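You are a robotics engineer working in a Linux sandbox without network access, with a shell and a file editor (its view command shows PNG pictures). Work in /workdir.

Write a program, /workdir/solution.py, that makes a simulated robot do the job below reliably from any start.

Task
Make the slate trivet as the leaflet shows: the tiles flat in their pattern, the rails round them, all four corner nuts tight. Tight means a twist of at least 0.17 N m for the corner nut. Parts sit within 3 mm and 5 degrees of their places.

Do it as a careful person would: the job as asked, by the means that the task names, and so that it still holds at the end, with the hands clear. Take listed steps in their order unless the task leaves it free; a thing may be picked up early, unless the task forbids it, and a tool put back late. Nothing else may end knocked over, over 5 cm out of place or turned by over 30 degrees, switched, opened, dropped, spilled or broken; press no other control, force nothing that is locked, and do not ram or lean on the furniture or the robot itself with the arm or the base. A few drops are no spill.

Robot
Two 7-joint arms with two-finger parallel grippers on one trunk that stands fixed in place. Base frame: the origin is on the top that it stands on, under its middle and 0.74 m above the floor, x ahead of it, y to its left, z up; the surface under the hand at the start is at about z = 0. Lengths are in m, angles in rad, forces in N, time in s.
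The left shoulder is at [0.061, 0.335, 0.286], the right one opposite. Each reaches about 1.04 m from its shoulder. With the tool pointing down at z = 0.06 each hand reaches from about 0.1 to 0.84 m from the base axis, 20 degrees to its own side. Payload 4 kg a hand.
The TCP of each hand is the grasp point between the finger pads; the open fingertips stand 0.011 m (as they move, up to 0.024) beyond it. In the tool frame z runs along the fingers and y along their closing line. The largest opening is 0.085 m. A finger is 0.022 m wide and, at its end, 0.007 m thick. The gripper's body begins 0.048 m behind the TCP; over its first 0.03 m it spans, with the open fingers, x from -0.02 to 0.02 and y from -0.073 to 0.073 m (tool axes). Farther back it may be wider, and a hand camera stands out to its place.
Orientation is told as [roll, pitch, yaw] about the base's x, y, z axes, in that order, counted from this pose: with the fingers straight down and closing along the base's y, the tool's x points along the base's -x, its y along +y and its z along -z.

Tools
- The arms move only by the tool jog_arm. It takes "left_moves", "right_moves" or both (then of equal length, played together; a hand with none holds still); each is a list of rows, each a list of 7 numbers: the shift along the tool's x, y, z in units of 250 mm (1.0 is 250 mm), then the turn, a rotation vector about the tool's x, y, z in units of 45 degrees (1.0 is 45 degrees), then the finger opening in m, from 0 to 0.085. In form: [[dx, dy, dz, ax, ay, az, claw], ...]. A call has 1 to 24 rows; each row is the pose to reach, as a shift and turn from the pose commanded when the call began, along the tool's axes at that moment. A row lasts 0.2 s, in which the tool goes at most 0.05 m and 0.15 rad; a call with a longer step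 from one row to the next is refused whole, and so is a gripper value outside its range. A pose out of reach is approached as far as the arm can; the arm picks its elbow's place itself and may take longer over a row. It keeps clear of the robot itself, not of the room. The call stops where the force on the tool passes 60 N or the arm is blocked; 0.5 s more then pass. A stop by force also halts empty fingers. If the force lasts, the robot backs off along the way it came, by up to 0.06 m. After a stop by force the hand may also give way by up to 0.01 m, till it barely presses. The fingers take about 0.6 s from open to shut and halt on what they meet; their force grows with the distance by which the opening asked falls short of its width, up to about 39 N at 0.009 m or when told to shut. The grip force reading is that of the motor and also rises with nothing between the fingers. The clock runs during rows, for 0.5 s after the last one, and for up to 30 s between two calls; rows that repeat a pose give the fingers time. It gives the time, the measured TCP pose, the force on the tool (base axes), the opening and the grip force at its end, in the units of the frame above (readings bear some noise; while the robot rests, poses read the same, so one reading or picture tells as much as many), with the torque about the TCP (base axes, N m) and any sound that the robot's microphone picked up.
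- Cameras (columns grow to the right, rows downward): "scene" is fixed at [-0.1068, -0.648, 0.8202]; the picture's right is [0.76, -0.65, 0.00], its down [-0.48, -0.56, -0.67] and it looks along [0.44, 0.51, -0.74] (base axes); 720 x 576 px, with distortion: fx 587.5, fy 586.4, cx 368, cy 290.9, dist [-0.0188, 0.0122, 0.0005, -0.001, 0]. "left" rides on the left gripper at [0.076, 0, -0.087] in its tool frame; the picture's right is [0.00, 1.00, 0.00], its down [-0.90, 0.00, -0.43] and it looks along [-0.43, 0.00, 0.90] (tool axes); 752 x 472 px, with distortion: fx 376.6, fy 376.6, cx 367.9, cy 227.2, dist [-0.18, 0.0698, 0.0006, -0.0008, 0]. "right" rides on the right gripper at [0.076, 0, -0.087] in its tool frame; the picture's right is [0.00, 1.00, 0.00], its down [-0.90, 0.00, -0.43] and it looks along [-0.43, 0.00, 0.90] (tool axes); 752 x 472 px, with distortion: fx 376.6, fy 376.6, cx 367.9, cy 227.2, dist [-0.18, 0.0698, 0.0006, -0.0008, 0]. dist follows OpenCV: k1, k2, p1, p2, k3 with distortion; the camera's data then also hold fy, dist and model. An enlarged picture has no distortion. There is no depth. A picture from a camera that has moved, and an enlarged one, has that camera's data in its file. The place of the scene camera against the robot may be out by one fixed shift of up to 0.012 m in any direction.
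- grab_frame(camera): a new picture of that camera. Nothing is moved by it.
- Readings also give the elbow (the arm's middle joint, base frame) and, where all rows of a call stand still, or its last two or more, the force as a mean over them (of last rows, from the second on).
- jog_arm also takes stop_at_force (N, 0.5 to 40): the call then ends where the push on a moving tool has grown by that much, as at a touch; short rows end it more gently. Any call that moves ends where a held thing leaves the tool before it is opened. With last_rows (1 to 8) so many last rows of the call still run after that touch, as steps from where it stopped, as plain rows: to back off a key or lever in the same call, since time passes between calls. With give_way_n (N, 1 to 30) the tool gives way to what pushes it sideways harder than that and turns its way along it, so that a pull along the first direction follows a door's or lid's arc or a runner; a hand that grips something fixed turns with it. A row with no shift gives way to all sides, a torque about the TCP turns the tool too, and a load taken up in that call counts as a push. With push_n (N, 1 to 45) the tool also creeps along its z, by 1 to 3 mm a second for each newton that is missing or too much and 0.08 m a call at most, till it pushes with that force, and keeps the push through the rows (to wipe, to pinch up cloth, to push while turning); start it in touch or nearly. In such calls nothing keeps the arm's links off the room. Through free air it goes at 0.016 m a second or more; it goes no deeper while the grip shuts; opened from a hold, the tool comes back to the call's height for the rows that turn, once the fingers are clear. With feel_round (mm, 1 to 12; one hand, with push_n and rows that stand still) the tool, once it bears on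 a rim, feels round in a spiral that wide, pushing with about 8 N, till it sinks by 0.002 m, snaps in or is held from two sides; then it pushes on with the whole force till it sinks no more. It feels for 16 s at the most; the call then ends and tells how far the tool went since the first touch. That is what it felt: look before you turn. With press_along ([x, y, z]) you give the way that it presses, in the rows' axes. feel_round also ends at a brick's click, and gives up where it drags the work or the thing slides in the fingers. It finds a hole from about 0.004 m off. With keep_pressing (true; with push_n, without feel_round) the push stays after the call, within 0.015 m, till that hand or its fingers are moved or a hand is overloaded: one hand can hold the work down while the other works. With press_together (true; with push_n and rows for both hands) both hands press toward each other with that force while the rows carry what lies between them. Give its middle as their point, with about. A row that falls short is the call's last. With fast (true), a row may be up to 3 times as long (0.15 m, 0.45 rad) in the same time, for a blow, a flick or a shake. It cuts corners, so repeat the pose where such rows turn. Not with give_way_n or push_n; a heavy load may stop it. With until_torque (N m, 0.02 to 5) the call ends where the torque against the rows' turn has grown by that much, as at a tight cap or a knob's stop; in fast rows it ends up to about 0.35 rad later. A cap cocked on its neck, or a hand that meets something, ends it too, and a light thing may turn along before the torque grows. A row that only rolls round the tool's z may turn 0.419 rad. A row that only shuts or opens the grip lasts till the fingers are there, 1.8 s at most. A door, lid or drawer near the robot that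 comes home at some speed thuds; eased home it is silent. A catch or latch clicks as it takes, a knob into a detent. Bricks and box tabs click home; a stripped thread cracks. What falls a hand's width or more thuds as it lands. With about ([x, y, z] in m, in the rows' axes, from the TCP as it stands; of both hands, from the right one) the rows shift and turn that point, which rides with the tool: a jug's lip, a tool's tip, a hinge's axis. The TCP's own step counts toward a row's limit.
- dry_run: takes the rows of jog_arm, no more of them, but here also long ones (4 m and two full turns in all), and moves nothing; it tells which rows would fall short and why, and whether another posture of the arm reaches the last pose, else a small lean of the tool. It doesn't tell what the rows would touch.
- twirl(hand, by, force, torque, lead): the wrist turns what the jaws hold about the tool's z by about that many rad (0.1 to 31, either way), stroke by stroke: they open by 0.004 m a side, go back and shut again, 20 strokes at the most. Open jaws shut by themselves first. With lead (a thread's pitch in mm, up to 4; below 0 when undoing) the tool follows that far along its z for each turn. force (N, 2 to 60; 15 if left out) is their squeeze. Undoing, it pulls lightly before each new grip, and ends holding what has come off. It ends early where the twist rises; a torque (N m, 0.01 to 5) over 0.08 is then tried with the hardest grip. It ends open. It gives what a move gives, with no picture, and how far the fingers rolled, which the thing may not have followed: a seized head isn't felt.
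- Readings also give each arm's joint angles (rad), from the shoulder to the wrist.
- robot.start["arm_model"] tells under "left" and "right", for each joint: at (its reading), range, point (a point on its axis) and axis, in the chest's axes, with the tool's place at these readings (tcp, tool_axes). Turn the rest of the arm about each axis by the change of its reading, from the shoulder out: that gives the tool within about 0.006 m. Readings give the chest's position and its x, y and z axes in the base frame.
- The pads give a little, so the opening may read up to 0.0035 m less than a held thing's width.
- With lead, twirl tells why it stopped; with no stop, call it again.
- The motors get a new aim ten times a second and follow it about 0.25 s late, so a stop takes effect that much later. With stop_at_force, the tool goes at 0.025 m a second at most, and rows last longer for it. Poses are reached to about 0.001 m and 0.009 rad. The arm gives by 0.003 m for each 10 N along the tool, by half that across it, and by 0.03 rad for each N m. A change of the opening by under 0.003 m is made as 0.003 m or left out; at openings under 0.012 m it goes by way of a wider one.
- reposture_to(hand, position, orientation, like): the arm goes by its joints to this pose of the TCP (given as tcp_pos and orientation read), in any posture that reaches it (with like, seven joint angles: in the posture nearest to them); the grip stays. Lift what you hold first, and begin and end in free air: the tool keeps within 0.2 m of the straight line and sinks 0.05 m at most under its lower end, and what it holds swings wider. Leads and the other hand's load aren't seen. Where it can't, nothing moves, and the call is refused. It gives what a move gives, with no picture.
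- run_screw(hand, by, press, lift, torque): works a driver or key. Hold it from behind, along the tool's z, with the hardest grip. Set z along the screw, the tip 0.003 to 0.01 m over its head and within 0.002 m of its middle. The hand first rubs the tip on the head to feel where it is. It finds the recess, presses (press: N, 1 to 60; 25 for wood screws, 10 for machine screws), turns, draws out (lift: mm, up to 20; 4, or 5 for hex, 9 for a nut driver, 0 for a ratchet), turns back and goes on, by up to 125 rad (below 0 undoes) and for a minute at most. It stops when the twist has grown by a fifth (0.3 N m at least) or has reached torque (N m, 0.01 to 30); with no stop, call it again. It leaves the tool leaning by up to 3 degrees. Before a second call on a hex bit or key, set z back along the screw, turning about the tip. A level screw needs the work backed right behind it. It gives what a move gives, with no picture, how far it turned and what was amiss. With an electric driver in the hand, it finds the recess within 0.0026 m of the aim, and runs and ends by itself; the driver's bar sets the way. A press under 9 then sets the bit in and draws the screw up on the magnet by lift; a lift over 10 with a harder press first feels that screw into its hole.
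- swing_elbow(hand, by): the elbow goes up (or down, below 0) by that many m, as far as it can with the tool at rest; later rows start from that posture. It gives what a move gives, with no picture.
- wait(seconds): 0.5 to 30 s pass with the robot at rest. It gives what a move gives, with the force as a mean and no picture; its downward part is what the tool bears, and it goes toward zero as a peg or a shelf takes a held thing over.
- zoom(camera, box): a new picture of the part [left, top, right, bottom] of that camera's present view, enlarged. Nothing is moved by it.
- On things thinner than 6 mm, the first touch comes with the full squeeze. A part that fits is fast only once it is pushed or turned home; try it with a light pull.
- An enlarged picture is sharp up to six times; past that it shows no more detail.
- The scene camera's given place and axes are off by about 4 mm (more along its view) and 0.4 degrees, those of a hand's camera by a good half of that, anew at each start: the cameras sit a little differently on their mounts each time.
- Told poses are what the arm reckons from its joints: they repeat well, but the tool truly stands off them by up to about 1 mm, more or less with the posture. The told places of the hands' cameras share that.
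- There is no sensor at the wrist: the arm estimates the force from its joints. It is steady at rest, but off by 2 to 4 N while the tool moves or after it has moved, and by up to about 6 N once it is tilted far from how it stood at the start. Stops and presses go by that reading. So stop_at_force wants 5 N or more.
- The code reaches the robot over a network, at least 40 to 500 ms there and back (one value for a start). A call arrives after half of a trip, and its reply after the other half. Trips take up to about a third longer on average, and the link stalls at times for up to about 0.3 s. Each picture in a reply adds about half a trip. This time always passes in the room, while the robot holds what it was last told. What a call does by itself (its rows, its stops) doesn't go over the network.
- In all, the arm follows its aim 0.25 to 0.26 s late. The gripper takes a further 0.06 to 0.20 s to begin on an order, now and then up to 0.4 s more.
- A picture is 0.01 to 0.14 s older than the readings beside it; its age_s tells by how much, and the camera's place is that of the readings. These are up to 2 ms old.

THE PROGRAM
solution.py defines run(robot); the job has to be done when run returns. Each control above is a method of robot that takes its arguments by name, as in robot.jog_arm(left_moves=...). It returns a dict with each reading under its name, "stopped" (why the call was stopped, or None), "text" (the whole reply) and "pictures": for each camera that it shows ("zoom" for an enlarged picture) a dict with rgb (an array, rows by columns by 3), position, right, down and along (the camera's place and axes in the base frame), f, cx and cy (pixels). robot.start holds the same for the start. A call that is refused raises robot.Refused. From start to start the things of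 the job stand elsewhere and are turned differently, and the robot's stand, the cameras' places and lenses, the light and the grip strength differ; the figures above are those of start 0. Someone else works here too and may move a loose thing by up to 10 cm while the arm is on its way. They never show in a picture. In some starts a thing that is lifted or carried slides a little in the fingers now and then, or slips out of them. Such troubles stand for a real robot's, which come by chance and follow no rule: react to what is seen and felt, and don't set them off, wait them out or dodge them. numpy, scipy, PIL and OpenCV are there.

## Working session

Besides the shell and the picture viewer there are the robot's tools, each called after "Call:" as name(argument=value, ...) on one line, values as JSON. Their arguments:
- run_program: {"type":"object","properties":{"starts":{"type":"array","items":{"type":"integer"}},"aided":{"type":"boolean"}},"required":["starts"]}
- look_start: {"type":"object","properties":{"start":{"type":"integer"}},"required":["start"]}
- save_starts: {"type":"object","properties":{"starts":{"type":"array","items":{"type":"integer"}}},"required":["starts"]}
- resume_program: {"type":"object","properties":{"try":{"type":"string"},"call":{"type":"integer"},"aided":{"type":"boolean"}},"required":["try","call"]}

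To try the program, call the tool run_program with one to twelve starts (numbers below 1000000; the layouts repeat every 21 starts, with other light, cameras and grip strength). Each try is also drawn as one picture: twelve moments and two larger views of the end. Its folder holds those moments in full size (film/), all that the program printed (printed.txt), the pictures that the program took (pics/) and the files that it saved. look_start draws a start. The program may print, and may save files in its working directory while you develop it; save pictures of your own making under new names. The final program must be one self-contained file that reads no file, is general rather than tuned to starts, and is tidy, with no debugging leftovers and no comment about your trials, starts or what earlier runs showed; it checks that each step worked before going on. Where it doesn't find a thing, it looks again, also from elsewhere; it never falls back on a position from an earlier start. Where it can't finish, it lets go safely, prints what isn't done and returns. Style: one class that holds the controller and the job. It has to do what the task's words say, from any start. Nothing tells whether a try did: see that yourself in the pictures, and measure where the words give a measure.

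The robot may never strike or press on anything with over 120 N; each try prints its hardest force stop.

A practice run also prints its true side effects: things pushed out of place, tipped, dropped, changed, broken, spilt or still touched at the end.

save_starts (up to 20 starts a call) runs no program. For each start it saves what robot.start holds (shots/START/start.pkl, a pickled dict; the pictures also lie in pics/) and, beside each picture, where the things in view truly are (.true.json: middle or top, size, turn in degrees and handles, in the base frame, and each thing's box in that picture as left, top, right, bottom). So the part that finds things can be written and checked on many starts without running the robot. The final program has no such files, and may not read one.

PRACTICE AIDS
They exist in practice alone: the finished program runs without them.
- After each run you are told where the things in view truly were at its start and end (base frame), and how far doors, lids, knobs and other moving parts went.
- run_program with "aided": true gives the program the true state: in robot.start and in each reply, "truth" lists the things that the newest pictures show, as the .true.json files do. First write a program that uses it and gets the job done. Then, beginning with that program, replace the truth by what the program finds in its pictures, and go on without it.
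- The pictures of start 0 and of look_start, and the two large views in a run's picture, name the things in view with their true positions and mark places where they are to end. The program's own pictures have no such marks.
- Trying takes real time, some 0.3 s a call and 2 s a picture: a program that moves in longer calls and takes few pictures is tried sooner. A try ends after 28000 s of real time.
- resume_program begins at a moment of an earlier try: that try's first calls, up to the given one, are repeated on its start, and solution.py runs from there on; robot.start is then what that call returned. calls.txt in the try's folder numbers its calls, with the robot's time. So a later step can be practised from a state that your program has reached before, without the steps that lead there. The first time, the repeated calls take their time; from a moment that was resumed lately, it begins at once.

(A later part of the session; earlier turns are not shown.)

```bash
cd /workdir; sed -n 330,760p src/e_job.py
```

```text
        self.lost = part
        self.phantoms.append(part.frame[:3, 3])

    def locate_board(self, view, blockers=(), guesses=None):
        """Measure the board anew; what lies on it goes along."""
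        model, snug, results = self.assembly(), (0.0015, 0.0015, 0.001, 0.003, 0.003, 0.008), []
        blockers = [*blockers, placed(LEAFLET, self.leaflet)]
        for guess in guesses or [levelled(self.board, BOARD_HEIGHT)]:
            results.append(fit(view, model, guess, snug, blockers))
            if results[-1].share < 0.6:
                rough = fit(view, model, guess, (0.008, 0.008, 0, 0, 0, 0.05), blockers)
                results.append(fit(view, model, rough.frame, snug, blockers))
        best = max(results, key=lambda result: result.share * (result.seen > 30))
        self.board_in_doubt = best.share < 0.55 or best.seen <= 30
        if self.board_in_doubt:
            raise RuntimeError("the board isn't where it was")
        for part in filter(self.on_board, self.loose):
            part.frame = best.frame @ inverse(self.board) @ part.frame
        self.board = best.frame

    def match(self, view, part, guess, reach):
        """Fit a part near a guess; the merit is 0 if it isn't there."""
        sort, loose = KINDS[part.name], float(askew(guess))
        lever = np.abs(sort.shape.outline).max() if sort.period else np.inf
        slack = (reach * (2 if part.name.endswith("rail") else 1), reach, 0.0015 * loose, 0.05 * loose,
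                 0.002 / lever * loose, 0.6 * reach / lever)
        result = fit(view, sort.shape, guess, slack, self.clutter(part))
        hue = hue_fit(view, part.name, result.frame)
        least = np.interp(hue, (0.4, 0.8), (0.93, 0.55) if sort.shape.plain else (0.8, 0.62))
        result.merit = result.support * (0.4 + 0.6 * hue) * (1 - 15 * reach) * (result.whole > 0.2 and result.share > least)
        return result

    def rests(self, part, frame):
        """The ways in which a part may have come to rest at about this place."""
        solids = [solid for _, solid in self.things(part)]
        narrow, wide = (resting(part.name, frame, solids, margin) for margin in (-0.003, 0.002))
        return [narrow] if np.allclose(narrow, wide, atol=0.002) else [narrow, wide]

    def spot(self, view, part, guesses=()):
        """Measure a part where it is thought to lie; tells whether it is there."""
        guesses = [rest for guess in (part.frame, *guesses) for rest in [guess] + (self.rests(part, guess) if askew(guess) else [])]
        best = max((self.match(view, part, guess, reach) for guess in guesses for reach in (0.0015, 0.005)),
                   key=lambda result: result.merit)
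        if best.merit:
            part.frame, part.distance = best.frame, np.linalg.norm(best.frame[:3, 3] - view.frame[:3, 3])
        return best.merit > 0

    def strays(self, view, name, middle, radius):
        """Where a picture may show a part that lies on others or has fallen over: each time its merit, and the part."""
        part, sort, things = loose_part(name, None), KINDS[name], self.things()
        guesses = [self.board @ raised(seat.frame, rise) for seat in self.free_seats(name) for rise in (0, sort.release)
                   if not sort.shape.plain and name == seat.name]
        # Its patch of colour tells little of how a nut on its rim is turned.
        turns, least = (8, 0.48) if name == "tipped nut" else (1, 0.22 if sort.shape.plain else 0.32)
        for level in (0.004, BOARD_HEIGHT + 0.002, BOARD_HEIGHT + 0.014):
            for place, turn in itertools.product(stray_places(view, name, level, middle, radius, things), range(turns)):
                for rest in self.rests(part, place @ pose(yaw=turn * TURN / turns)):
                    if abs(rest[2, 3] - level) < 0.012:
                        guesses += self.rests(part, self.match(view, part, rest, 0.006).frame)
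        for result in [self.match(view, part, guess, 0.002) for guess in guesses if guess[2, 2] > 0.87]:
            merit = result.merit * result.whole * (0.75 if askew(result.frame) else 1)
            touching = gaps([body(name, result.frame)], [solid for _, solid in things])[0] < 0.01
            fallen_over = name not in PART_NAMES and result.share > 0.8 and colour_fit(view, name, result.frame)[2] > 0.7
            if (merit > least and (touching or fallen_over)
                    and not any(apart(result, other) < 0.015 for other in self.known(name))
                    and not any(np.linalg.norm(result.frame[:3, 3] - place) < 0.004 for place in self.phantoms)):
                yield merit, loose_part(name, result.frame)

    def find_stray(self, view, name, middle, radius):
        """Note the likeliest place of a part that doesn't lie as parts do at the start."""
        view = self.masked(view)
        found = [pair for lie in KINDS if family(lie) == family(name) for pair in self.strays(view, lie, middle, radius)]
        if found:
            self.loose.append(max(found, key=lambda pair: pair[0])[1])

    def notice(self, view, middle, radius):
        """Note the parts that a picture shows lying on the table round a point."""
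        view = self.masked(view)
        block_out(view, carry(self.board, prism(BOARD.outline, -0.012, 0).corners))
        found = find_parts(view, [name for name in PART_NAMES if self.wanted(name)], middle, radius)
        found = [part for part in found if outside(placed(WALL, self.wall), part.frame[:3, 3]) > 0 and not self.on_board(part)]
        for part in found:
            part.distance = np.linalg.norm(part.frame[:3, 3] - view.frame[:3, 3])
            same = next((old for old in self.known(part.name) if apart(old, part) < 0.015), None)
            if same is None:
                # A stretch of a long rail looks like a short one.
                if any(overlap(old, part) and self.match(view, old, old.frame, 0.0015).merit
                       for old in self.known("long rail") if part.name != old.name):
                    continue
                self.forget(*[old for old in self.loose if overlap(old, part)])
                unseen = [old for old in self.known(part.name) if all(apart(old, new) > 0.015 for new in found)]
                if unseen and len(self.known(part.name)) >= self.wanted(part.name):
                    self.forget(min(unseen, key=lambda old: apart(old, part)))
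                self.loose.append(part)
            elif part.distance < same.distance or apart(same, part) > 0.003:
                same.frame, same.distance = nearest_turn(part.name, part.frame, same.frame), part.distance
                self.table_points.append(part.frame[:2, 3])

    def lookouts(self, height):
        """Poses from which a hand can survey the table, each with the cells that it would see."""
        stances = [(reach, roll, 0) for reach in (0.3, 0.43, 0.56, 0.68) for roll in (-2.3, -1.2, 0, 1.2, 2.3)] + [(0.66, 0, 0.5)]
        stations = np.array([(bearing, reach, height, roll, lean, 0) for bearing in np.arange(-1.6, 1.7, 0.32)
                             for reach, roll, lean in stances])
        out = []
        for arm in self.arms:
            tools = tools_at(arm, stations)
            for tool, cost in zip(tools, self.effort(arm, tools, WIDE_OPEN)):
                if np.isfinite(cost) and np.linalg.norm(tool[:2, 3] - self.board[:2, 3]) < 0.6:
                    seen = self.shows(Item(**{**vars(arm.camera), "frame": tool @ arm.camera.frame}))
                    out.append(Item(arm=arm, tool=tool, cost=cost, seen=seen))
        return out

    def shows(self, view):
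        eye = view.frame[:3, 3]
        return (in_sight(view, project(view, CELLS), 25) & (unit(eye - CELLS)[:, 2] > 0.6)
                & ~hides(placed(LEAFLET, self.leaflet), CELLS, eye))

    def odds_round(self, frame, spread):
        """How likely a part is in each cell of the table, if it lies about this far from a place."""
        odds = np.exp(-(np.linalg.norm(CELLS[:, :2] - frame[:2, 3], axis=1) / spread) ** 4) + 0.003
        return odds * (outside(placed(WALL, self.wall), CELLS) > 0.01)

    def survey(self, names, odds, most_views, height=SURVEY_HEIGHT):
        """Look over the table till all parts of these kinds are known; the odds go down where it has been searched."""
        lookouts = self.lookouts(height)
        for _ in range(min(most_views, len(lookouts))):
            if all(len(self.known(name)) >= self.wanted(name) for name in names):
                return
            gains = [odds @ out.seen / (10 + out.cost + self.approach_cost(out.arm, out.tool)) for out in lookouts]
            best = lookouts.pop(int(np.argmax(gains * self.dice.uniform(0.9, 1, len(gains)))))
            odds[best.seen] *= 0.6
            self.travel(best.arm, best.tool, WIDE_OPEN)
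            view = self.look(best.arm)
            middle = view.frame[:2, 3] + 0.12 * view.frame[:2, 2]
            self.notice(view, middle, 1.7 * height)
            if len(names) == 1 and len(self.known(names[0])) < self.wanted(names[0]):
                self.find_stray(view, names[0], middle, height)
            odds[self.shows(self.masked(view))] *= 0.4

    # ------------------------------------------------------------ getting to know the place

    def find_room(self):
        """Find the board, the leaflet and the wall."""
        pictures = self.robot.start["pictures"]
        views = [self.view_of(pictures[arm.hand], arm) for arm in self.arms] + [self.view_of(pictures["scene"])]
        for attempt in range(4):
            for view in views:
                block_balls(view, self.stand)
            self.board = find_board(views)
            self.leaflet = None if self.board is None else find_leaflet(views, self.board)
            if self.leaflet is not None:
                break
            if attempt == 3:
                raise RuntimeError("the board and its leaflet can't be found")
            for arm in self.arms:
                self.move(arm, raised(self.tool(arm), 0.02) @ pose(yaw=0.7 * np.sign(self.station(arm)[ROLL])))
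                views.append(self.look(arm))
        for view in views:
            block_out(view, placed(LEAFLET, self.leaflet).corners, 4)
        self.wall = find_wall(views, self.leaflet)
        if self.wall is None:
            self.wall = self.leaflet @ pose(y=STAND_DEPTH)
        self.furniture = furniture(self.leaflet, self.wall, self.shoulders)
        self.table_points += list(carry(self.board, BOARD.body.corners)[:, :2])

    def calibrate(self, arm):
        """Find how a hand's camera truly sits, from the lines on the board seen from several sides."""
        tools = np.array([[pose(*self.board[:2, 3], z, yaw) @ pose(x=0.15 * z) @ TOOL_DOWN for z in (0.1, 0.17)]
                          for yaw in np.arange(0, TURN, TURN / 24)])
        costs, rolls = self.effort(arm, tools, WIDE_OPEN).max(1), stations_of(arm, tools[:, 0])[:, ROLL]
        order = [k for k in np.argsort(-rolls * np.sign(self.station(arm)[ROLL])) if costs[k] < costs.min() + 3]
        if not order:
            raise RuntimeError(f"the {arm.hand} hand can't get over the board")
        seen = []
        for count, k in enumerate(np.linspace(0, len(order) - 1, 4).round().astype(int)):
            self.travel(arm, tools[order[k], 1 - count % 2], WIDE_OPEN)
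            view = self.look(arm)
            result = fit(view, BOARD, levelled(self.board, BOARD_HEIGHT), (0.005, 0.005, 0.003, 0.01, 0.01, 0.02))
            self.board_in_doubt = result.share < 0.5
            if self.board_in_doubt:
                raise RuntimeError("the board isn't where it was")
            result.good &= result.edges[:, 13] == LINE
            seen.append((view, result))
        spread, start = np.r_[np.repeat([0.003, 0.004], 3), 0.01, 0.01, 0.05], levelled(self.board, BOARD_HEIGHT)

        def misfit(change):
            for view, _ in seen:
                view.frame = camera_and_tool(arm, view.told)[0] @ screw(change[:6])
            board = start @ pose(change[6], change[7], 0, change[8])
            return np.concatenate([misses(view, result, board) for view, result in seen] + [change / spread])

        solution = least_squares(misfit, np.zeros(9), x_scale=spread, loss="soft_l1")
        if np.percentile(np.abs(misfit(solution.x)), 90) > 1.0:
            raise RuntimeError(f"the views of the {arm.hand} camera disagree")
        arm.mount, self.board = screw(solution.x[:6]), start @ pose(*solution.x[6:8], 0, solution.x[8])
        for view, _ in seen:
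            self.notice(view, self.board[:2, 3], 0.3)
        return [view for view, _ in seen]

    def overlook(self, height):
        """Take a hand to where its camera sees all of the board."""
        arm = next((arm for arm in self.arms if arm.load), None)
        tools = np.array([pose(*self.board[:2, 3], height, heading(self.board) + yaw) @ pose(x=0.02) @ TOOL_DOWN
                          for yaw in np.add.outer((-np.pi / 2, np.pi / 2), np.linspace(-3, 3, 7) * height).ravel()])
        arm, index = self.easiest([arm] if arm else self.arms, tools[None], WIDE_OPEN, 3)
        self.travel(arm, tools[index], None if arm.load else WIDE_OPEN)
        return arm

    def find_board_again(self):
        """Look for the board round where it was, from well above."""
        arm = self.overlook(0.24)
        view = self.look(arm)
        plan = chart(view, BOARD_HEIGHT, self.board[:2, 3], 0.32, 0.004)
        evidence = np.where(plan.seen, 1 - likeness("table", plan.tones), 0.5)
        guesses = [raised(guess, BOARD_HEIGHT) for guess in best_places(plan, evidence, BOARD, np.pi, 0.014, 0.25)[:3]]
        guesses = [nearest_turn("long rail", guess, self.board) for guess in guesses] + [levelled(self.board, BOARD_HEIGHT)]
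        self.locate_board(view, self.load_solids(arm), guesses)

    # ------------------------------------------------------------ planning

    def easiest(self, arms, tools, opening, whim=0.0):
        """The arm, and the index along the stack's second axis, for which all tool poses along its first are easiest."""
        costs = np.array([self.effort(arm, tools, opening).max(0) + self.approach_cost(arm, tools[0]) for arm in arms])
        if not np.isfinite(costs.min()):
            raise RuntimeError("no hand can get there")
        k, index = np.unravel_index((costs + whim * self.dice.random(costs.shape)).argmin(), costs.shape)
        return arms[k], index

    def handling(self, arm, name, frames, ways):
        """The effort of holding a part at each of these poses in each way and turn, and the tool's poses."""
        tools = np.array(frames)[:, None, None] @ ways
        return self.effort(arm, np.stack([tools, raised(tools, LOOK_HEIGHT)]), KINDS[name].width + 0.016).max(0), tools

    def finger_room(self, part, grip):
        """How far each finger can stand off a part on the way down to it; 0 if they don't fit."""
        others, tool, width = self.clutter(part) + [TABLE], part.frame @ grip, KINDS[part.name].width
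        return next((room for room in (0.008, 0.005, 0.003) if gaps(
            finger_solids(tool, width + 2 * room) + finger_solids(tool, width), others)[0] > 0.0018), 0)

    def landing(self, seat, grip):
        """Where, in board axes, to set a part down for a seat; None if there is no room.

        A tile lands where the fingers have room, and from where it can be slid to its seat.
        """
        if not seat.name.endswith("tile"):
            return seat.frame
        others = [placed(solid, inverse(self.board)) for solid in self.clutter()]
        tile = body(seat.name, raised(seat.frame, 0.002))
        solids, best = [tile] + finger_solids(seat.frame @ grip, KINDS[seat.name].width + 0.007), np.zeros(3)
        for reach, step in ((0.052, 0.002), (0.002, 0.0002)):
            shifts = best + level_grid(reach, step)
            shifts = shifts[outside(prism(BOARD.outline, -1, 1), seat.frame[:3, 3] + shifts) < -0.018]
            room = gaps(solids, others, shifts)
            shifts, room = shifts[room > -0.0008], room[room > -0.0008]
            free = free_ways(tile, others, shifts) if len(shifts) else []
            if not np.any(free):
                return None
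            choice = np.argmax(np.minimum(room, 0.0025) - 0.015 * np.linalg.norm(shifts, axis=1) - ~free)
            best = shifts[choice]
        return pose(*best) @ seat.frame if room[choice] > 0.0003 else None

    def free_places(self, name, turns=8, off_board=0.0):
        """Poses in which a part can be put on the table, at least this far from the board."""
        points = self.dice.uniform((0.1, -0.7, 0), (0.8, 0.7, 0), (500, 3))
        points = points[(Delaunay(self.table_points).find_simplex(points[:, :2]) >= 0)
                        & (outside(placed(BOARD.body, self.board), points) > off_board)]
        others, frames = self.clutter() + self.furniture[:2], []
        for yaw in self.dice.uniform(0, TURN, turns):
            free = points[gaps([body(name, pose(yaw=yaw))], others, points) > 0.03]
            frames += [pose(*point, yaw) for point in self.dice.permutation(free)[:10]]
        frames = [frame for frame in frames if self.clearance(load_balls(name, inverse(frame))) > 0.03]
        if not frames:
            raise RuntimeError("there is no free place on the table")
        return np.array(frames)

    def turning_sites(self, arm):
        """Places on the table where a hand can lean far enough both ways to turn a nut over, the easiest first."""
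        sites = self.free_places("nut", 40, 0.11)
        tools = sites @ np.array([[pose(z=0.025) @ tilted(TURNING_TILT - turn)] for turn in np.linspace(0, np.pi / 2, 4)])
        costs = self.effort(arm, tools, NUT_WIDTH + 0.01).max(0) + self.approach_cost(arm, tools[2])
        return list(sites[np.argsort(costs)[:np.isfinite(costs).sum()]])

    def targets(self, arm, name, seats):
        """Where an arm would take a part: to these seats, or, if it is a nut that has fallen over, to a site for turning it."""
        return [self.board @ seat.frame for seat in seats] if name in PART_NAMES else self.turning_sites(arm)[:1]

    def spots(self, name, seats):
        """Free places on the table, each with the effort of taking a part on from there."""
        frames, ways = self.free_places(name), ways_to_hold(name, KINDS[name].tilt)
        onward = np.full(len(frames), np.inf)
        for arm in self.arms:
            if targets := self.targets(arm, name, seats):
                taking = self.handling(arm, name, frames, ways)[0].min(2)
                giving = self.handling(arm, name, targets, ways)[0].min((0, 2))
                onward = np.minimum(onward, (taking + giving).min(1))
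        return frames, onward

    def plan_pick(self, parts, seats, by_way_of_table=False):
        """The arm, part and grip with which a part gets most easily to a seat, or to a free place; None if none does."""
        name, options = parts[0].name, []
        ways = ways_to_hold(name, 0.8 if by_way_of_table else KINDS[name].tilt)
        if any(askew(part.frame) or (name.endswith("rail") and self.on_board(part)) for part in parts):
            ways = raised(ways, 0.003)
        spots, onward = self.spots(name, seats) if by_way_of_table else ([], [0])
        for arm in self.arms:
            targets = spots if by_way_of_table else self.targets(arm, name, seats)
            taking, starts = self.handling(arm, name, [part.frame for part in parts], ways)
            if len(targets) and np.isfinite(taking).any():
                giving, ends = self.handling(arm, name, targets, ways)
                between = way_length(stations_of(arm, starts)[:, None, :, :, None], stations_of(arm, ends)[:, :, None])
                costs = ((taking + self.approach_cost(arm, starts))[:, None, :, :, None] + between
                         + (giving + np.reshape(onward, (-1, 1, 1)))[:, :, None])
                options += [(costs[index], arm, index) for index in zip(*np.nonzero(np.isfinite(costs)))]
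        rooms, landings, plans = {}, {}, []
        for cost, arm, (part, target, way, first, second) in sorted(options, key=lambda option: option[0]):
            if plans and cost > min(plan.cost for plan in plans):
                break
            if (part, way, first) not in rooms:
                rooms[part, way, first] = self.finger_room(parts[part], ways[way, first])
            if rooms[part, way, first] and (target, way, second) not in landings:
                landings[target, way, second] = by_way_of_table or self.landing(seats[target], ways[way, second]) is not None
            if rooms[part, way, first] and landings[target, way, second]:
                plans.append(Item(cost=cost + 800 * (0.008 - rooms[part, way, first]), arm=arm, part=parts[part],
                                  grip=ways[way, first], relay=by_way_of_table))
        return min(plans, key=lambda plan: plan.cost, default=None)

    def better_place(self, part, seats):
        """The shift that makes a part easier to take: away from what crowds it, and into easy reach."""
        shifts, others, name = level_grid(0.12, 0.008), self.clutter(part) + self.furniture[:2], part.name
        shifts = shifts[free_ways(body(name, raised(part.frame, 0.002)), others, shifts) & (np.abs(shifts).max(1) > 0.01)]
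        places = part.frame[:3, 3] + shifts
        if self.on_board(part):
            usable = outside(prism(BOARD.outline, -1, 1), carry(inverse(self.board), places)) < -0.018
        else:
            usable = Delaunay([*self.table_points, *circle(*part.frame[:2, 3], 0.03, 6)]).find_simplex(places[:, :2]) >= 0
        if not usable.any():
            raise RuntimeError(f"the {name} is hemmed in")
        chosen = self.dice.permutation(np.flatnonzero(usable))[:80]
        shifts, places, ways = shifts[chosen], places[chosen], ways_to_hold(name, 0.5)
        crowding = np.mean([(0.008 - gaps(finger_solids(part.frame @ grip, KINDS[name].width), others, shifts)).clip(0)
                            for grip in ways_to_hold(name, 0).reshape(-1, 4, 4)], 0)
        awkward = np.min([self.handling(arm, name, [pose(*shift) @ part.frame for shift in shifts], ways)[0]
                          for arm in self.arms], (0, 2, 3))
        spots, onward = self.spots(name, seats)
        remote = cdist(places, spots[onward <= onward.min() + 5, :3, 3]).min(1)
        cost = 10 * crowding + np.where(awkward < 25, 0.004 * awkward, 0.1 + remote) + 0.1 * np.linalg.norm(shifts, axis=1)
        for shift in shifts[np.argsort(cost)[:20]]:
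            with suppress(RuntimeError):
                self.plan_touch(part, shift)
                return shift
        raise RuntimeError(f"the {name} can be neither taken nor slid")

    def plan_touch(self, part, shift, touches=None):
        """The arm, its pose for dragging a part by the top, and its pose for looking at the part, both in part axes."""
        sort, yaws = KINDS[part.name], heading(self.tool(self.active)) + np.arange(0, TURN, TURN / 24)
        points = np.array([[pose(*carry(part.frame, (x, y, sort.shape.top)), yaw)]
                           for x, y in touches or sort.touches for yaw in yaws])
        for cramped in (False, True):
            tilts = (0, 0.12, -0.12, 0.3, -0.3, 0.5, -0.5, 0.7, -0.7, 0.85, 1.0, 1.15) if cramped else (0, 0.3, -0.4, 0.6)
            tips = np.array([pose(0.006 * np.sign(tilt) * cramped) @ tilted(tilt)
                             @ pose(FINGER_HALF * np.sign(tilt), 0, -tip_length(DRAG_OPENING)) for tilt in tilts])
            tools = (points @ tips).reshape(-1, 4, 4)
            lookouts = tools @ pose(z=-0.07) if cramped else (points @ pose(0.035, 0, 0.04) @ tips).reshape(-1, 4, 4)
            options = np.array([tools, lookouts, pose(*shift / 2) @ tools, pose(*shift) @ tools, pose(*shift) @ lookouts])
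            with suppress(RuntimeError):
                arm, index = self.easiest(self.arms, options, DRAG_OPENING)
                return arm, *(inverse(part.frame) @ options[:2, index])
        raise RuntimeError(f"no hand can touch the {part.name}")

    # ------------------------------------------------------------ handling parts

    def find_near(self, arm, part, guesses=()):
        """Look at a loose part from close by, and at what lies round it; tells whether it is where it was."""
        view, before = self.look(arm), part.frame
        if self.on_board(part):
            self.locate_board(view, [body(part.name, part.frame)])
            guesses = [part.frame @ inverse(before) @ guess for guess in guesses]
        else:
            self.notice(view, before[:2, 3], 0.12)
        if not any(part is other for other in self.loose):
            return False
        if not self.spot(view, part, guesses):
            self.forget(part)
            self.lost = part
            raise RuntimeError(f"the {part.name} isn't where it was")
        return np.abs(shortfall(part.frame, before) / np.repeat([0.012, 0.15], 3)).max() < 1

    def pick(self, plan):
        arm, part, width = plan.arm, plan.part, KINDS[plan.part.name].width
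        part.reaches += 1
        self.travel(arm, part.frame @ raised(plan.grip, LOOK_HEIGHT), width + 0.03)
        room = self.find_near(arm, part) and self.finger_room(part, plan.grip)
        if room:
            self.grasp(arm, part, plan.grip, room, 0.022)
            arm.load.relay = plan.relay

    def grasp(self, arm, part, grip, room, hover):
        """Come down on a part from this high, each finger standing this far off it, and take hold of it."""
        width, goal = KINDS[part.name].width, part.frame @ grip
        arm.claw = opening = min(WIDE_OPEN, width + 2 * room)
        self.clear_path(arm, self.line(arm.aim, goal))
        self.settle(arm, part.frame @ raised(grip, hover), room / 4, [(0, width / 2, 0), (0, -width / 2, 0)])
        if self.lower(arm, goal[2, 3], line=part.frame[:3, 2]) and self.tool(arm)[2, 3] > goal[2, 3] + 0.003:
            raise RuntimeError(f"the fingers met something on the way down to the {part.name}")
        grip = grip @ pose(*(inverse(goal) @ self.tool(arm))[:3, 3] * (1, 0, 1))
        self.set_claw(arm, 0)
        if not -0.004 < self.read(arm, "opening") - width < 0.0025:
            if self.read(arm, "opening") < width / 3:
                self.dismiss(part)
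            self.set_claw(arm, opening)
            raise RuntimeError(f"the fingers did not close on the {part.name} as they should")
        arm.load = Item(name=part.name, grip=grip, relay=False, tries=0)
        self.table_points.append(part.frame[:2, 3])
        self.forget(part)

    def load_solids(self, arm):
        return [body(arm.load.name, self.tool(arm) @ inverse(arm.load.grip))] if arm.load else []

    def match_load(self, arm, view, name):
        """Fit a kind of part to what a hand holds, which may have slid; the result's pose is that of the tool."""
        tool, model, spin = self.tool(arm), joined([(KINDS[name].shape, inverse(arm.load.grip))]), float(KINDS[name].period > 0)
        snug = (0.0015, 0.0006, 0.001, 0.002, 0.006, 0.005 * spin)
        results = [fit(view, model, tool, snug)]
        # A rail matches along its sides wherever it has slid to.
        if results[0].share < 0.88 or name.endswith("rail"):
            for reach, slid in [(0.006, 0), (0.012, 0)] + [(0.003, 0.006 * k) for k in range(-4, 5)]:
                rough = fit(view, model, tool @ pose(x=slid), (reach, 0.0007, 0.7 * reach, 0.004, 15 * reach, 0.01 * spin))
                results.append(fit(view, model, rough.frame, snug))
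        for result in results:
            result.name, result.slid = name, np.linalg.norm((result.frame - tool)[:3, 3])
        return max(results, key=lambda result: (result.support - 0.35) * result.seen - 100 * result.slid)
```

```bash
cd /workdir; sed -n 760,1260p src/e_job.py
```

```text
        return max(results, key=lambda result: (result.support - 0.35) * result.seen - 100 * result.slid)

    def check_load(self, arm, view):
        """Measure how a held part sits in the fingers, and whether a nut is the right way up."""
        load = arm.load
        results = [self.match_load(arm, view, name) for name in (FLAT_LIES if load.name in FLAT_LIES else [load.name])]
        best = max(results, key=lambda result: result.support - 20 * result.slid)
        if best.share < 0.6:
            raise RuntimeError(f"it can't be seen how the {load.name} sits in the fingers")
        load.name, load.grip = best.name, load.grip @ inverse(best.frame) @ self.tool(arm)

    def let_go(self, arm, frame):
        self.loose.append(loose_part(arm.load.name, frame))
        arm.load = None
        self.set_claw(arm, self.read(arm, "opening") + 0.007)
        return self.loose[-1]

    def release(self, arm, frame, guesses=()):
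        """Let go of a part, lift the hand and look where the part has come to lie."""
        part = self.let_go(arm, frame)
        self.lift(arm, LOOK_HEIGHT)
        self.find_near(arm, part, guesses)

    def deliver(self, arm, due):
        """Take a held part to a seat if it is due and that can be done, or else to a free place on the table."""
        load, sort, seats = arm.load, KINDS[arm.load.name], self.free_seats(arm.load.name)
        load.tries += 1
        ways = np.array([[pose(yaw=turn) @ load.grip for turn in np.arange(0, TURN - 0.01, sort.period or TURN / 10)]])
        due = due and load.tries <= 4
        if due and load.name not in PART_NAMES:
            if sites := self.turning_sites(arm):
                return self.turn_upright(arm, sites[0])
        elif due and not load.relay:
            costs, tools = self.handling(arm, load.name, [self.board @ seat.frame for seat in seats], ways)
            costs = (costs + self.approach_cost(arm, tools))[:, 0]
            for index in np.argsort(costs, axis=None)[:np.isfinite(costs).sum()]:
                seat, turn = np.unravel_index(index, costs.shape)
                target = self.landing(seats[seat], ways[0, turn])
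                if target is not None:
                    load.grip = ways[0, turn]
                    return self.lay(arm, seats[seat], target)
        frames, onward = self.spots(load.name, seats)
        costs, tools = self.handling(arm, load.name, frames, ways)
        costs = (costs + self.approach_cost(arm, tools))[:, 0] + np.minimum(onward, 100)[:, None]
        if not np.isfinite(costs.min()):
            raise RuntimeError(f"there is no place to put the {load.name} down")
        spot, turn = np.unravel_index(costs.argmin(), costs.shape)
        load.grip = ways[0, turn]
        self.take_to_table(arm, frames[spot])
        return self.release(arm, frames[spot])

    def take_to_table(self, arm, frame):
        self.travel(arm, raised(frame @ arm.load.grip, LOOK_HEIGHT))
        view = self.look(arm)
        if arm.load.name == "upturned nut":
            with suppress(RuntimeError):
                self.check_load(arm, view)
        self.notice(view, frame[:2, 3], 0.15)
        if gaps([body(arm.load.name, frame)], self.clutter())[0] < 0.02:
            raise RuntimeError("the place on the table isn't free")
        self.set_down(arm, frame)

    def set_down(self, arm, frame):
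        goal = frame @ arm.load.grip
        self.move(arm, raised(goal, 0.03))
        if not self.lower(arm, goal[2, 3] - 0.009, 7):
            raise RuntimeError("the table isn't felt where it should be")

    def turn_upright(self, arm, site):
        """Set a nut upright by quarter turns; for each the fingers, leaning far over, take it anew from the table."""
        arm.load.grip = pose(yaw=-heading(arm.load.grip @ TOOL_DOWN)) @ arm.load.grip
        self.take_to_table(arm, site)
        while arm.load.name != "nut":
            part = self.let_go(arm, levelled(self.tool(arm) @ inverse(arm.load.grip), 0))
            turned, before, after = quarter_turn(part.name)
            self.lift(arm, 0.006)
            self.grasp(arm, part, before, 0.004, 0.006)
            arm.load.name, arm.load.grip = turned, after @ inverse(before) @ arm.load.grip
            self.lift(arm, 0.03)
            self.set_down(arm, part.frame)
        self.release(arm, levelled(self.tool(arm) @ inverse(arm.load.grip), 0))

    def lay(self, arm, seat, target):
        """Set a held part down on the board."""
        load, sort, tile = arm.load, KINDS[seat.name], seat.name.endswith("tile")
        if seat.name == "short rail" and seat.failures > 1:
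            seat.failures = 0
            for other in self.laid_at_end(seat, "black tile", "grey tile"):
                self.reopen(other)
            raise RuntimeError("the end tiles may be in the short rail's way")
        self.travel(arm, raised(self.board @ target, TRAVEL_HEIGHT + 0.002 - BOARD_HEIGHT - target[2, 3]) @ load.grip)
        view = self.look(arm)
        self.check_load(arm, view)
        if load.name != seat.name:
            raise RuntimeError("the nut in the fingers is upside down")
        self.locate_board(view, self.load_solids(arm))
        target = self.landing(seat, load.grip)
        if target is None:
            raise RuntimeError(f"there is no room to set the {seat.name} down")
        dither = self.dice.normal(size=3) * (0.0005, 0.0005, 0.003) * (load.tries > 1)
        goal = self.board @ target @ pose(dither[0], dither[1], 0, dither[2]) @ load.grip
        clear = (RAIL_HEIGHT if tile else STUD_HEIGHT) + 0.005 - target[2, 3]
        points = load_balls(seat.name, load.grip)[:, :3]
        self.settle(arm, raised(goal, clear), 0.0005 if sort.period else 0.00035, points if sort.period else [points.mean(0)])
        self.lower(arm, goal[2, 3] + sort.release - 0.002 * (seat.name == "nut"), 8 if sort.period else 6)
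        if seat.name == "nut" and 0.003 < self.tool(arm)[2, 3] - goal[2, 3] - sort.release < 0.011:
            self.jog(arm, [[0, 0, 0, 0, 0, 0, arm.claw]] * 2, push_n=8, feel_round=2)
        short = self.tool(arm)[2, 3] - goal[2, 3] - sort.release
        if short > 0.003:
            self.move(arm, raised(goal, clear))
            seat.failures, self.inspected = seat.failures + 1, False
            raise RuntimeError(f"the {seat.name} stopped {1000 * short:.0f} mm above its place")
        self.release(arm, self.board @ target, [] if tile else [raised(self.board @ target, sort.release)])

    def laid_at_end(self, seat, *names):
        """The laid parts of these kinds at the same end of the board as a seat."""
        return [other for other in self.laid_parts() if other.name in names and other.frame[0, 3] * seat.frame[0, 3] > 0]

    def reopen(self, seat):
        """Count a laid part as loose again."""
        self.loose.append(loose_part(seat.name, self.board @ seat.laid))
        seat.laid, seat.done = None, False
        return self.loose[-1]

    def look_closely(self, part):
        try:
            arm, _, lookout = self.plan_touch(part, np.zeros(3))
        except RuntimeError:
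            self.dismiss(part)
            raise
        self.travel(arm, part.frame @ lookout, DRAG_OPENING)
        return self.find_near(arm, part)

    def shove(self, arm, path, goal):
        """Go along a level path against a light load, and make up for what the arm yields."""
        self.play(arm, path)
        for _ in range(2):
            missing = shortfall(self.tool(arm), goal)[:2]
            if np.hypot(*missing) > 0.0006:
                self.move(arm, pose(*missing) @ arm.aim)

    def feel_top(self, arm, touch, force):
        """Come down on a part with the fingertips: how much higher its top is than that pose expects."""
        self.travel(arm, raised(touch, 0.01), DRAG_OPENING)
        return self.tool(arm)[2, 3] - touch[2, 3] if self.lower(arm, touch[2, 3] - 0.008 - force / 3000, force) else -np.inf

    def rub(self, arm, depth, shifts):
        """Press the fingertips on what they touch, move them by each of these shifts in turn, and lift them."""
        path = [pose(*shift) @ raised(arm.aim, -depth) for shift in np.repeat([np.zeros(3), *shifts], 2, 0)]
        self.play(arm, path + [raised(path[-1], depth + 0.01)])

    def press_home(self, part, seat):
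        """Feel whether a rail has gone all the way down its studs; if not, press on its middle and rock it."""
        home = levelled(part.frame, BOARD_HEIGHT)
        arm, touch, lookout = self.plan_touch(loose_part(part.name, home), np.zeros(3), [(0, 0)])
        along, outward = 0.0025 * home[:3, 0], 0.002 * unit(self.board[:3, :3] @ seat.frame[:3, 3])
        height = self.feel_top(arm, home @ touch, 12)
        for depth in (0.006, 0.009, 0.012, 0.012):
            if height > 0.0015:
                self.rub(arm, depth, [along, -along, outward])
                height = self.feel_top(arm, home @ touch, 12)
        if part.name == "long rail":
            # The short rails need the room that the play on the studs gives.
            self.rub(arm, 0.003, [outward])
        stuck = height > 0.0015
        part.frame, part.pressed = self.board @ levelled(inverse(self.board) @ part.frame, height if stuck else 0), True
        seat.failures += stuck
        self.play(arm, [raised(arm.aim, 0.02)] + self.line(raised(arm.aim, 0.02), part.frame @ lookout))
        self.find_near(arm, part)

    def drag(self, part, shift):
        """Slide a part by pressing the fingertips on its top."""
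        arm, touch, lookout = self.plan_touch(part, shift)
        part.slides += 1
        height = self.feel_top(arm, part.frame @ touch, 6)
        if abs(height) > 0.004:
            self.lift(arm, 0.04)
            if height < 0:
                self.dismiss(part)
            self.find_near(arm, part)
            raise RuntimeError(f"the top of the {part.name} isn't felt where it should be")
        start = raised(arm.aim, -PRESS_DEPTH)
        path = [start] + self.line(start, pose(*shift) @ start, 0.008)
        self.clear_path(arm, path)
        self.shove(arm, path, pose(*shift) @ self.tool(arm))
        before, part.frame = part.frame, pose(*shift) @ part.frame
        above = raised(arm.aim, 0.025)
        self.play(arm, [above] + self.line(above, part.frame @ lookout))
        self.find_near(arm, part, [pose(*share * shift) @ before for share in (0.75, 0.5, 0.25, 0)])

    def push_home(self, part, seat):
        """Push an end tile in by its outer side, with both fingers, so that it comes to lie square."""
        outward = self.board @ pose(yaw=np.pi * (seat.frame[0, 3] < 0))
        corners = carry(inverse(outward) @ part.frame, END.body.corners)
        x, y = np.abs(seat.frame[0, 3]), seat.frame[1, 3] * np.sign(seat.frame[0, 3])
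        first = pose(corners[:, 0].max() + FINGER_HALF + 0.004, corners[:, 1].mean(), 0.004)
        last = pose(x + END_HALF_X + FINGER_HALF - 0.0003 * min(part.slides + 1, 4), y + 0.0007 * (y > 0), 0.004)
        tips = TOOL_DOWN @ pose(z=-tip_length(PUSH_OPENING))
        options = np.array([[outward @ place @ tips for place in (first @ turn, last @ turn, pose(x, y, 0.06) @ turn @ pose(0.035))]
                            for turn in (pose(), pose(yaw=np.pi))]).swapaxes(0, 1)
        arm, index = self.easiest(self.arms, options, PUSH_OPENING)
        start, goal, lookout = options[:, index]
        part.slides += 1
        self.travel(arm, raised(start, RAIL_HEIGHT + 0.002), PUSH_OPENING)
        if self.lower(arm, start[2, 3]) and self.tool(arm)[2, 3] > start[2, 3] + 0.003:
            raise RuntimeError(f"the fingers met something on the way down beside the {part.name}")
        self.shove(arm, self.line(arm.aim, goal, 0.005), goal)
        before, part.frame = part.frame, nearest_turn(part.name, self.board @ seat.frame, part.frame)
        clear = pose(*0.004 * outward[:2, 0]) @ arm.aim
        self.play(arm, [clear, raised(clear, 0.03)] + self.line(raised(clear, 0.03), lookout))
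        self.find_near(arm, part, [before])

    def misplacement(self, part, seat):
        """The shifts and turns, in board axes, that a part lacks to its seat."""
        return shortfall(nearest_turn(part.name, inverse(self.board) @ part.frame, seat.frame), seat.frame)

    def needs_squaring(self, part, seat):
        """Whether an end tile has to be pushed home, which can be done till the short rail is laid."""
        if KINDS[part.name] is not END_KIND or self.laid_at_end(seat, "short rail") or part.slides > 4:
            return False
        jut = np.abs(carry(inverse(self.board) @ part.frame, END.body.corners)[:, 0]).max() - FIELD_X
        return not part.slides or jut > 0.00015 * part.slides - 0.0006 or abs(self.misplacement(part, seat)[5]) > 0.04

    def accept(self, part, seat, within):
        """Count a part as laid if it is this near to its seat; tells whether it is."""
        missing, local = self.misplacement(part, seat), nearest_turn(part.name, inverse(self.board) @ part.frame, seat.frame)
        if np.hypot(*missing[:2]) > within or abs(missing[5]) > 0.06 or self.needs_squaring(part, seat):
            return False
        seat.laid, seat.done = levelled(local, seat.frame[2, 3]), part.name != "nut"
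        self.inspected, self.detours = False, 0
        self.forget(part)
        return True

    def bring_to_seat(self, part, seat):
        """Count a part as laid, or slide or press it toward its seat; tells whether any of that could be done."""
        missing, tile = self.misplacement(part, seat), part.name.endswith("tile")
        distance, height = np.hypot(*missing[:2]), -missing[2]
        if part.name != seat.name:
            return False
        if part.name.endswith("rail") and not part.pressed and distance < 0.004 and height < 0.01:
            self.press_home(part, seat)
            return True
        if (height > (0.004 if tile else 0.0015 + THREAD_LENGTH * (part.name == "nut")) or askew(part.frame)
                or abs(missing[5]) > (0.1 if KINDS[part.name] is END_KIND else 0.06)):
            return False
        if self.accept(part, seat, min(0.0009 + 0.0003 * part.slides, 0.0019) if tile else 0.0025):
            self.say(f"{part.name} laid, {1000 * distance:.1f} mm and {np.degrees(abs(missing[5])):.1f} degrees off")
            return True
        shift = (self.board[:3, :3] @ missing[:3]) * (1, 1, 0)
        course = body(part.name, raised(self.board @ seat.frame, 0.002))
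        if not tile or part.slides > 7 or distance > 0.07:
            return False
        if distance > 0.004 and not free_ways(course, self.clutter(part), -0.85 * shift[None])[0]:
            return False
        if self.needs_squaring(part, seat) and abs(missing[1]) < 0.002 + 0.3 * abs(missing[0]):
            self.push_home(part, seat)
        else:
            self.drag(part, shift)
        return True

    def inspect(self):
        """Look at the whole assembly from above; tiles that don't seem to be on their seats have to be seen to again."""
        view = self.look(self.overlook(0.14))
        self.locate_board(view)
        for seat in self.laid_parts():
            if seat.name.endswith("tile") and seat.rounds < 3:
                part = self.reopen(seat)
                part.slides = 3
                if not (self.spot(view, part) and self.accept(part, seat, 0.0022)):
                    self.say(f"the {seat.name} needs a closer look")
                    seat.rounds, part.distance = seat.rounds + 1, np.inf
        self.inspected = True

    def stroke_range(self, seat):
        """The arm, and the rolls between which it can turn a nut without coming near anything."""
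        options, middle = [], (self.board @ seat.frame)[:3, 3] + (0, 0, NUT_COLLAR + tip_length(NUT_WIDTH))
        for arm in self.arms:
            stations = np.tile(stations_of(arm, pose(*middle) @ TOOL_DOWN), (27, 1))
            stations[:, ROLL] = np.linspace(-2.6, 2.6, 27)
            tools = tools_at(arm, stations)
            costs = self.effort(arm, np.stack([tools, raised(tools, 0.04)]), 0.036).max(0)
            for low, high in itertools.combinations(range(27), 2):
                if 4 <= high - low <= 20:
                    cost = costs[low:high + 1].max() + 150 / (high - low) + 5 * (arm is not self.active)
                    options.append((cost, arm, stations[high], 0.2 * (high - low)))
        cost, arm, station, span = min(options, key=lambda option: option[0])
        if not np.isfinite(cost):
            raise RuntimeError("no hand can turn this nut")
        return arm, station, span

    def nut_height(self, arm, seat):
        """Look at a nut on its stud: where the stud is, and how far the nut stands above the rail."""
        view = self.look(arm)
        self.locate_board(view, [body("nut", raised(self.board @ seat.frame, rise)) for rise in (0, THREAD_LENGTH)])
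        results = [fit(view, NUT, raised(self.board @ seat.frame, rise), (0.0003, 0.0003, 0.002, 0, 0, 0))
                   for rise in (0, 0.003, 0.006, -NUT_COLLAR)]
        best = max(results, key=lambda result: result.share)
        if best.share < 0.5:
            seat.laid, self.lost = None, Item(name="nut", frame=self.board @ seat.frame)
            raise RuntimeError("the nut isn't on its stud")
        return best.frame[:3, 3], (inverse(self.board @ seat.frame) @ best.frame)[2, 3]

    def stroke(self, arm, start, span):
        """The turns along a stroke from a station, and the balls that the arm then covers."""
        turns = np.linspace(0, span, 21)
        return turns, self.sweep(arm, [tools_at(arm, start) @ pose(yaw=turn) for turn in turns])

    def twirl(self, arm, start, span, torque):
        """Turn a nut by one stroke from a station; tells how far that could go and whether the twist rose to this torque."""
        self.play(arm, tools_at(arm, np.vstack([leg(arm, self.station(arm), start), start])))
        turns, balls = self.stroke(arm, start, span)
        by = turns[np.logical_and.accumulate(self.clearance(balls, self.balls(self.other(arm))) > -0.004)].max(initial=0)
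        if by < 0.6:
            arm.mishaps.append(start)
            raise RuntimeError(f"the {arm.hand} arm has no room to turn the nut")
        stopped = self.call("twirl", hand=arm.hand, by=float(by), torque=torque, force=40, lead=1000 * THREAD_PITCH)["stopped"]
        self.reckon(arm)
        if self.read(arm, "opening") < NUT_WIDTH:
            raise RuntimeError("the fingers lost the nut")
        return by, "torque asked" in str(stopped)

    def tighten(self, seat):
        """Run a nut down its stud, then tighten it by torque."""
        arm, start, span = self.stroke_range(seat)
        tool = tools_at(arm, start)
        self.travel(arm, raised(tool, 0.04), NUT_WIDTH + 0.011)
        self.make_way(self.other(arm), self.stroke(arm, start, span)[1].reshape(-1, 4))
        tool[:2, 3] = self.nut_height(arm, seat)[0][:2]
        self.settle(arm, raised(tool, 0.02), 0.0005, [(0, 0, 0.02)])
        if self.lower(arm, tool[2, 3]) and self.tool(arm)[2, 3] > tool[2, 3] + 0.003:
            raise RuntimeError("the fingers met something on the way down to the nut")
        start, left, felt = stations_of(arm, tool), 1.5 * THREAD_LENGTH / THREAD_PITCH * TURN, False
        while left > 0 and not felt:
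            by, snug = self.twirl(arm, start, span, SNUG_TORQUE)
            left -= by
            # A weak grip slips before the firm torque is reached; the snug one then confirms that the nut stands.
            felt = snug and any(self.twirl(arm, start, 0.8, torque)[1] for torque in (FIRM_TORQUE, SNUG_TORQUE))
        self.lift(arm, 0.04)
        height = self.nut_height(arm, seat)[1]
        if not felt and height < -NUT_COLLAR / 2:
            self.reopen(seat).name, seat.rounds = "upturned nut", 0
            raise RuntimeError("the nut spins freely: it is upside down on its stud")
        seat.rounds += 1
        seat.done = (felt or seat.rounds > 1) and height < THREAD_LENGTH / 2
        if not seat.done:
            raise RuntimeError(f"the nut isn't tight yet ({1000 * height:.1f} mm above the rail)")
        self.say("nut tight" if felt else "nut as tight as the hardest grip gets it")

    # ------------------------------------------------------------ the job

    def advance(self):
        """Do the next thing that the leaflet asks for."""
        seats = next(filter(None, ([seat for seat in step if not seat.done] for step in self.steps)), [])
        name = seats[0].name if seats else None
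        if self.board_in_doubt:
            return self.find_board_again()
        for arm in self.arms:
            if arm.load:
                return self.deliver(arm, family(arm.load.name) == name)
        if self.lost:
            lost, self.lost = self.lost, None
            return self.survey([lost.name], self.odds_round(lost.frame, 0.15), 4, 0.2)
        for seat in seats:
            if seat.laid is not None:
                return self.tighten(seat)
        parts = list(filter(self.on_board, self.known(name)))
        if (name in ("short rail", None) or any(seat.failures > 1 for seat in seats)) and not parts and not self.inspected:
            return self.inspect()
        for part in parts:
            if part.distance == np.inf:
                return self.look_closely(part)
        for part, seat in sorted(itertools.product(parts, seats), key=lambda pair: np.hypot(*self.misplacement(*pair)[:2])):
            if self.bring_to_seat(part, seat):
                return None
        if not self.known(name):
            self.odds **= 0.7
            self.survey([name], self.odds, 10)
            if not self.known(name):
                raise RuntimeError(f"no {name} can be found")
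        parts = parts or self.known(name)
        parts = [part for part in parts if part.name == parts[-1].name]
        plan, limit = self.plan_pick(parts, seats), 45 + 10 * self.detours
        if not plan or plan.cost > limit or plan.part.reaches > 3:
            self.detours += 1
            plan = min(filter(None, [plan, self.plan_pick(parts, seats, True)]), key=lambda plan: plan.cost, default=None)
        if plan and plan.part.reaches < 4 and plan.cost < limit:
            return self.pick(plan)
        part = plan.part if plan else parts[self.dice.integers(len(parts))]
        part.reaches, part.pressed = 0, False
        return self.look_closely(part) and self.drag(part, self.better_place(part, seats))

    def progress(self):
        """How many parts are done, and one more once all of them have been inspected."""
        done = [seat.done for seat in self.seats]
        return sum(done) + (all(done) and self.inspected)

    def take_stock(self):
        """After a mishap: lift the hands clear, and open those that hold nothing."""
        self.call("wait", seconds=0.5)
        for arm in self.arms:
            if not arm.load and self.read(arm, "grip_force") > 5:
                self.set_claw(arm, self.read(arm, "opening") + 0.008)
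            rise = TRAVEL_HEIGHT - lowest(self.balls(arm))
            if rise > 0.005:
                self.lift(arm, rise)
            self.straighten(arm, 0.55 if arm.load else 0.35)

    def persist(self, action, finished=lambda: True, most_mishaps=24):
        """Repeat an action till it has got somewhere, taking stock after each mishap."""
        mishaps, shaken = 0, False
        for _ in range(120):
            try:
                if shaken:
                    shaken = False
                    self.take_stock()
                action()
                if finished():
                    return
            except self.troubles as mishap:
                self.say(mishap)
                mishaps, shaken = mishaps + 1, True
                if mishaps > most_mishaps:
                    break
        raise RuntimeError("too much has gone wrong with this step")

    def prepare(self):
        """Calibrate the cameras, make sure of the leaflet's place and find the parts."""
        views = {}

        def next_camera():
            if self.board_in_doubt:
                self.find_board_again()
            arm = next(arm for arm in self.arms if arm.hand not in views)
            views[arm.hand] = self.calibrate(arm)

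        self.persist(next_camera, lambda: len(views) == len(self.arms))
        leaflet, support = fit_together(sum(views.values(), []), PAGE, self.leaflet, (0.005, 0.002, 0.004, 0.008, 0.02, 0.01),
                                        PAGE_MOUNTING)
        self.leaflet = leaflet if support > 40 else self.leaflet
        self.furniture = furniture(self.leaflet, self.wall, self.shoulders)
        self.odds = self.odds_round(self.board, 0.55)
        self.persist(lambda: self.survey(PART_NAMES, self.odds, 8))

    def finish(self):
        """Leave the hands empty and clear of the work."""
        self.take_stock()
        for arm in self.arms:
            if arm.load:
                self.deliver(arm, False)
            if lowest(self.balls(arm)) < 0.12:
                self.lift(arm, 0.07)

    def work(self):
        try:
            self.find_room()
            self.prepare()
            while (reached := self.progress()) <= len(self.seats):
                self.persist(self.advance, lambda: self.progress() > reached)
        except self.troubles as reason:
            self.say(f"giving up: {reason}")
        try:
            self.finish()
        except self.troubles as reason:
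            self.say(f"the hands could not be cleared: {reason}")
        undone = [seat.name for seat in self.seats if not seat.done]
        self.say(f"not done: {', '.join(undone)}" if undone else "the trivet is finished")


def run(robot):
    TrivetMaker(robot).work()
```

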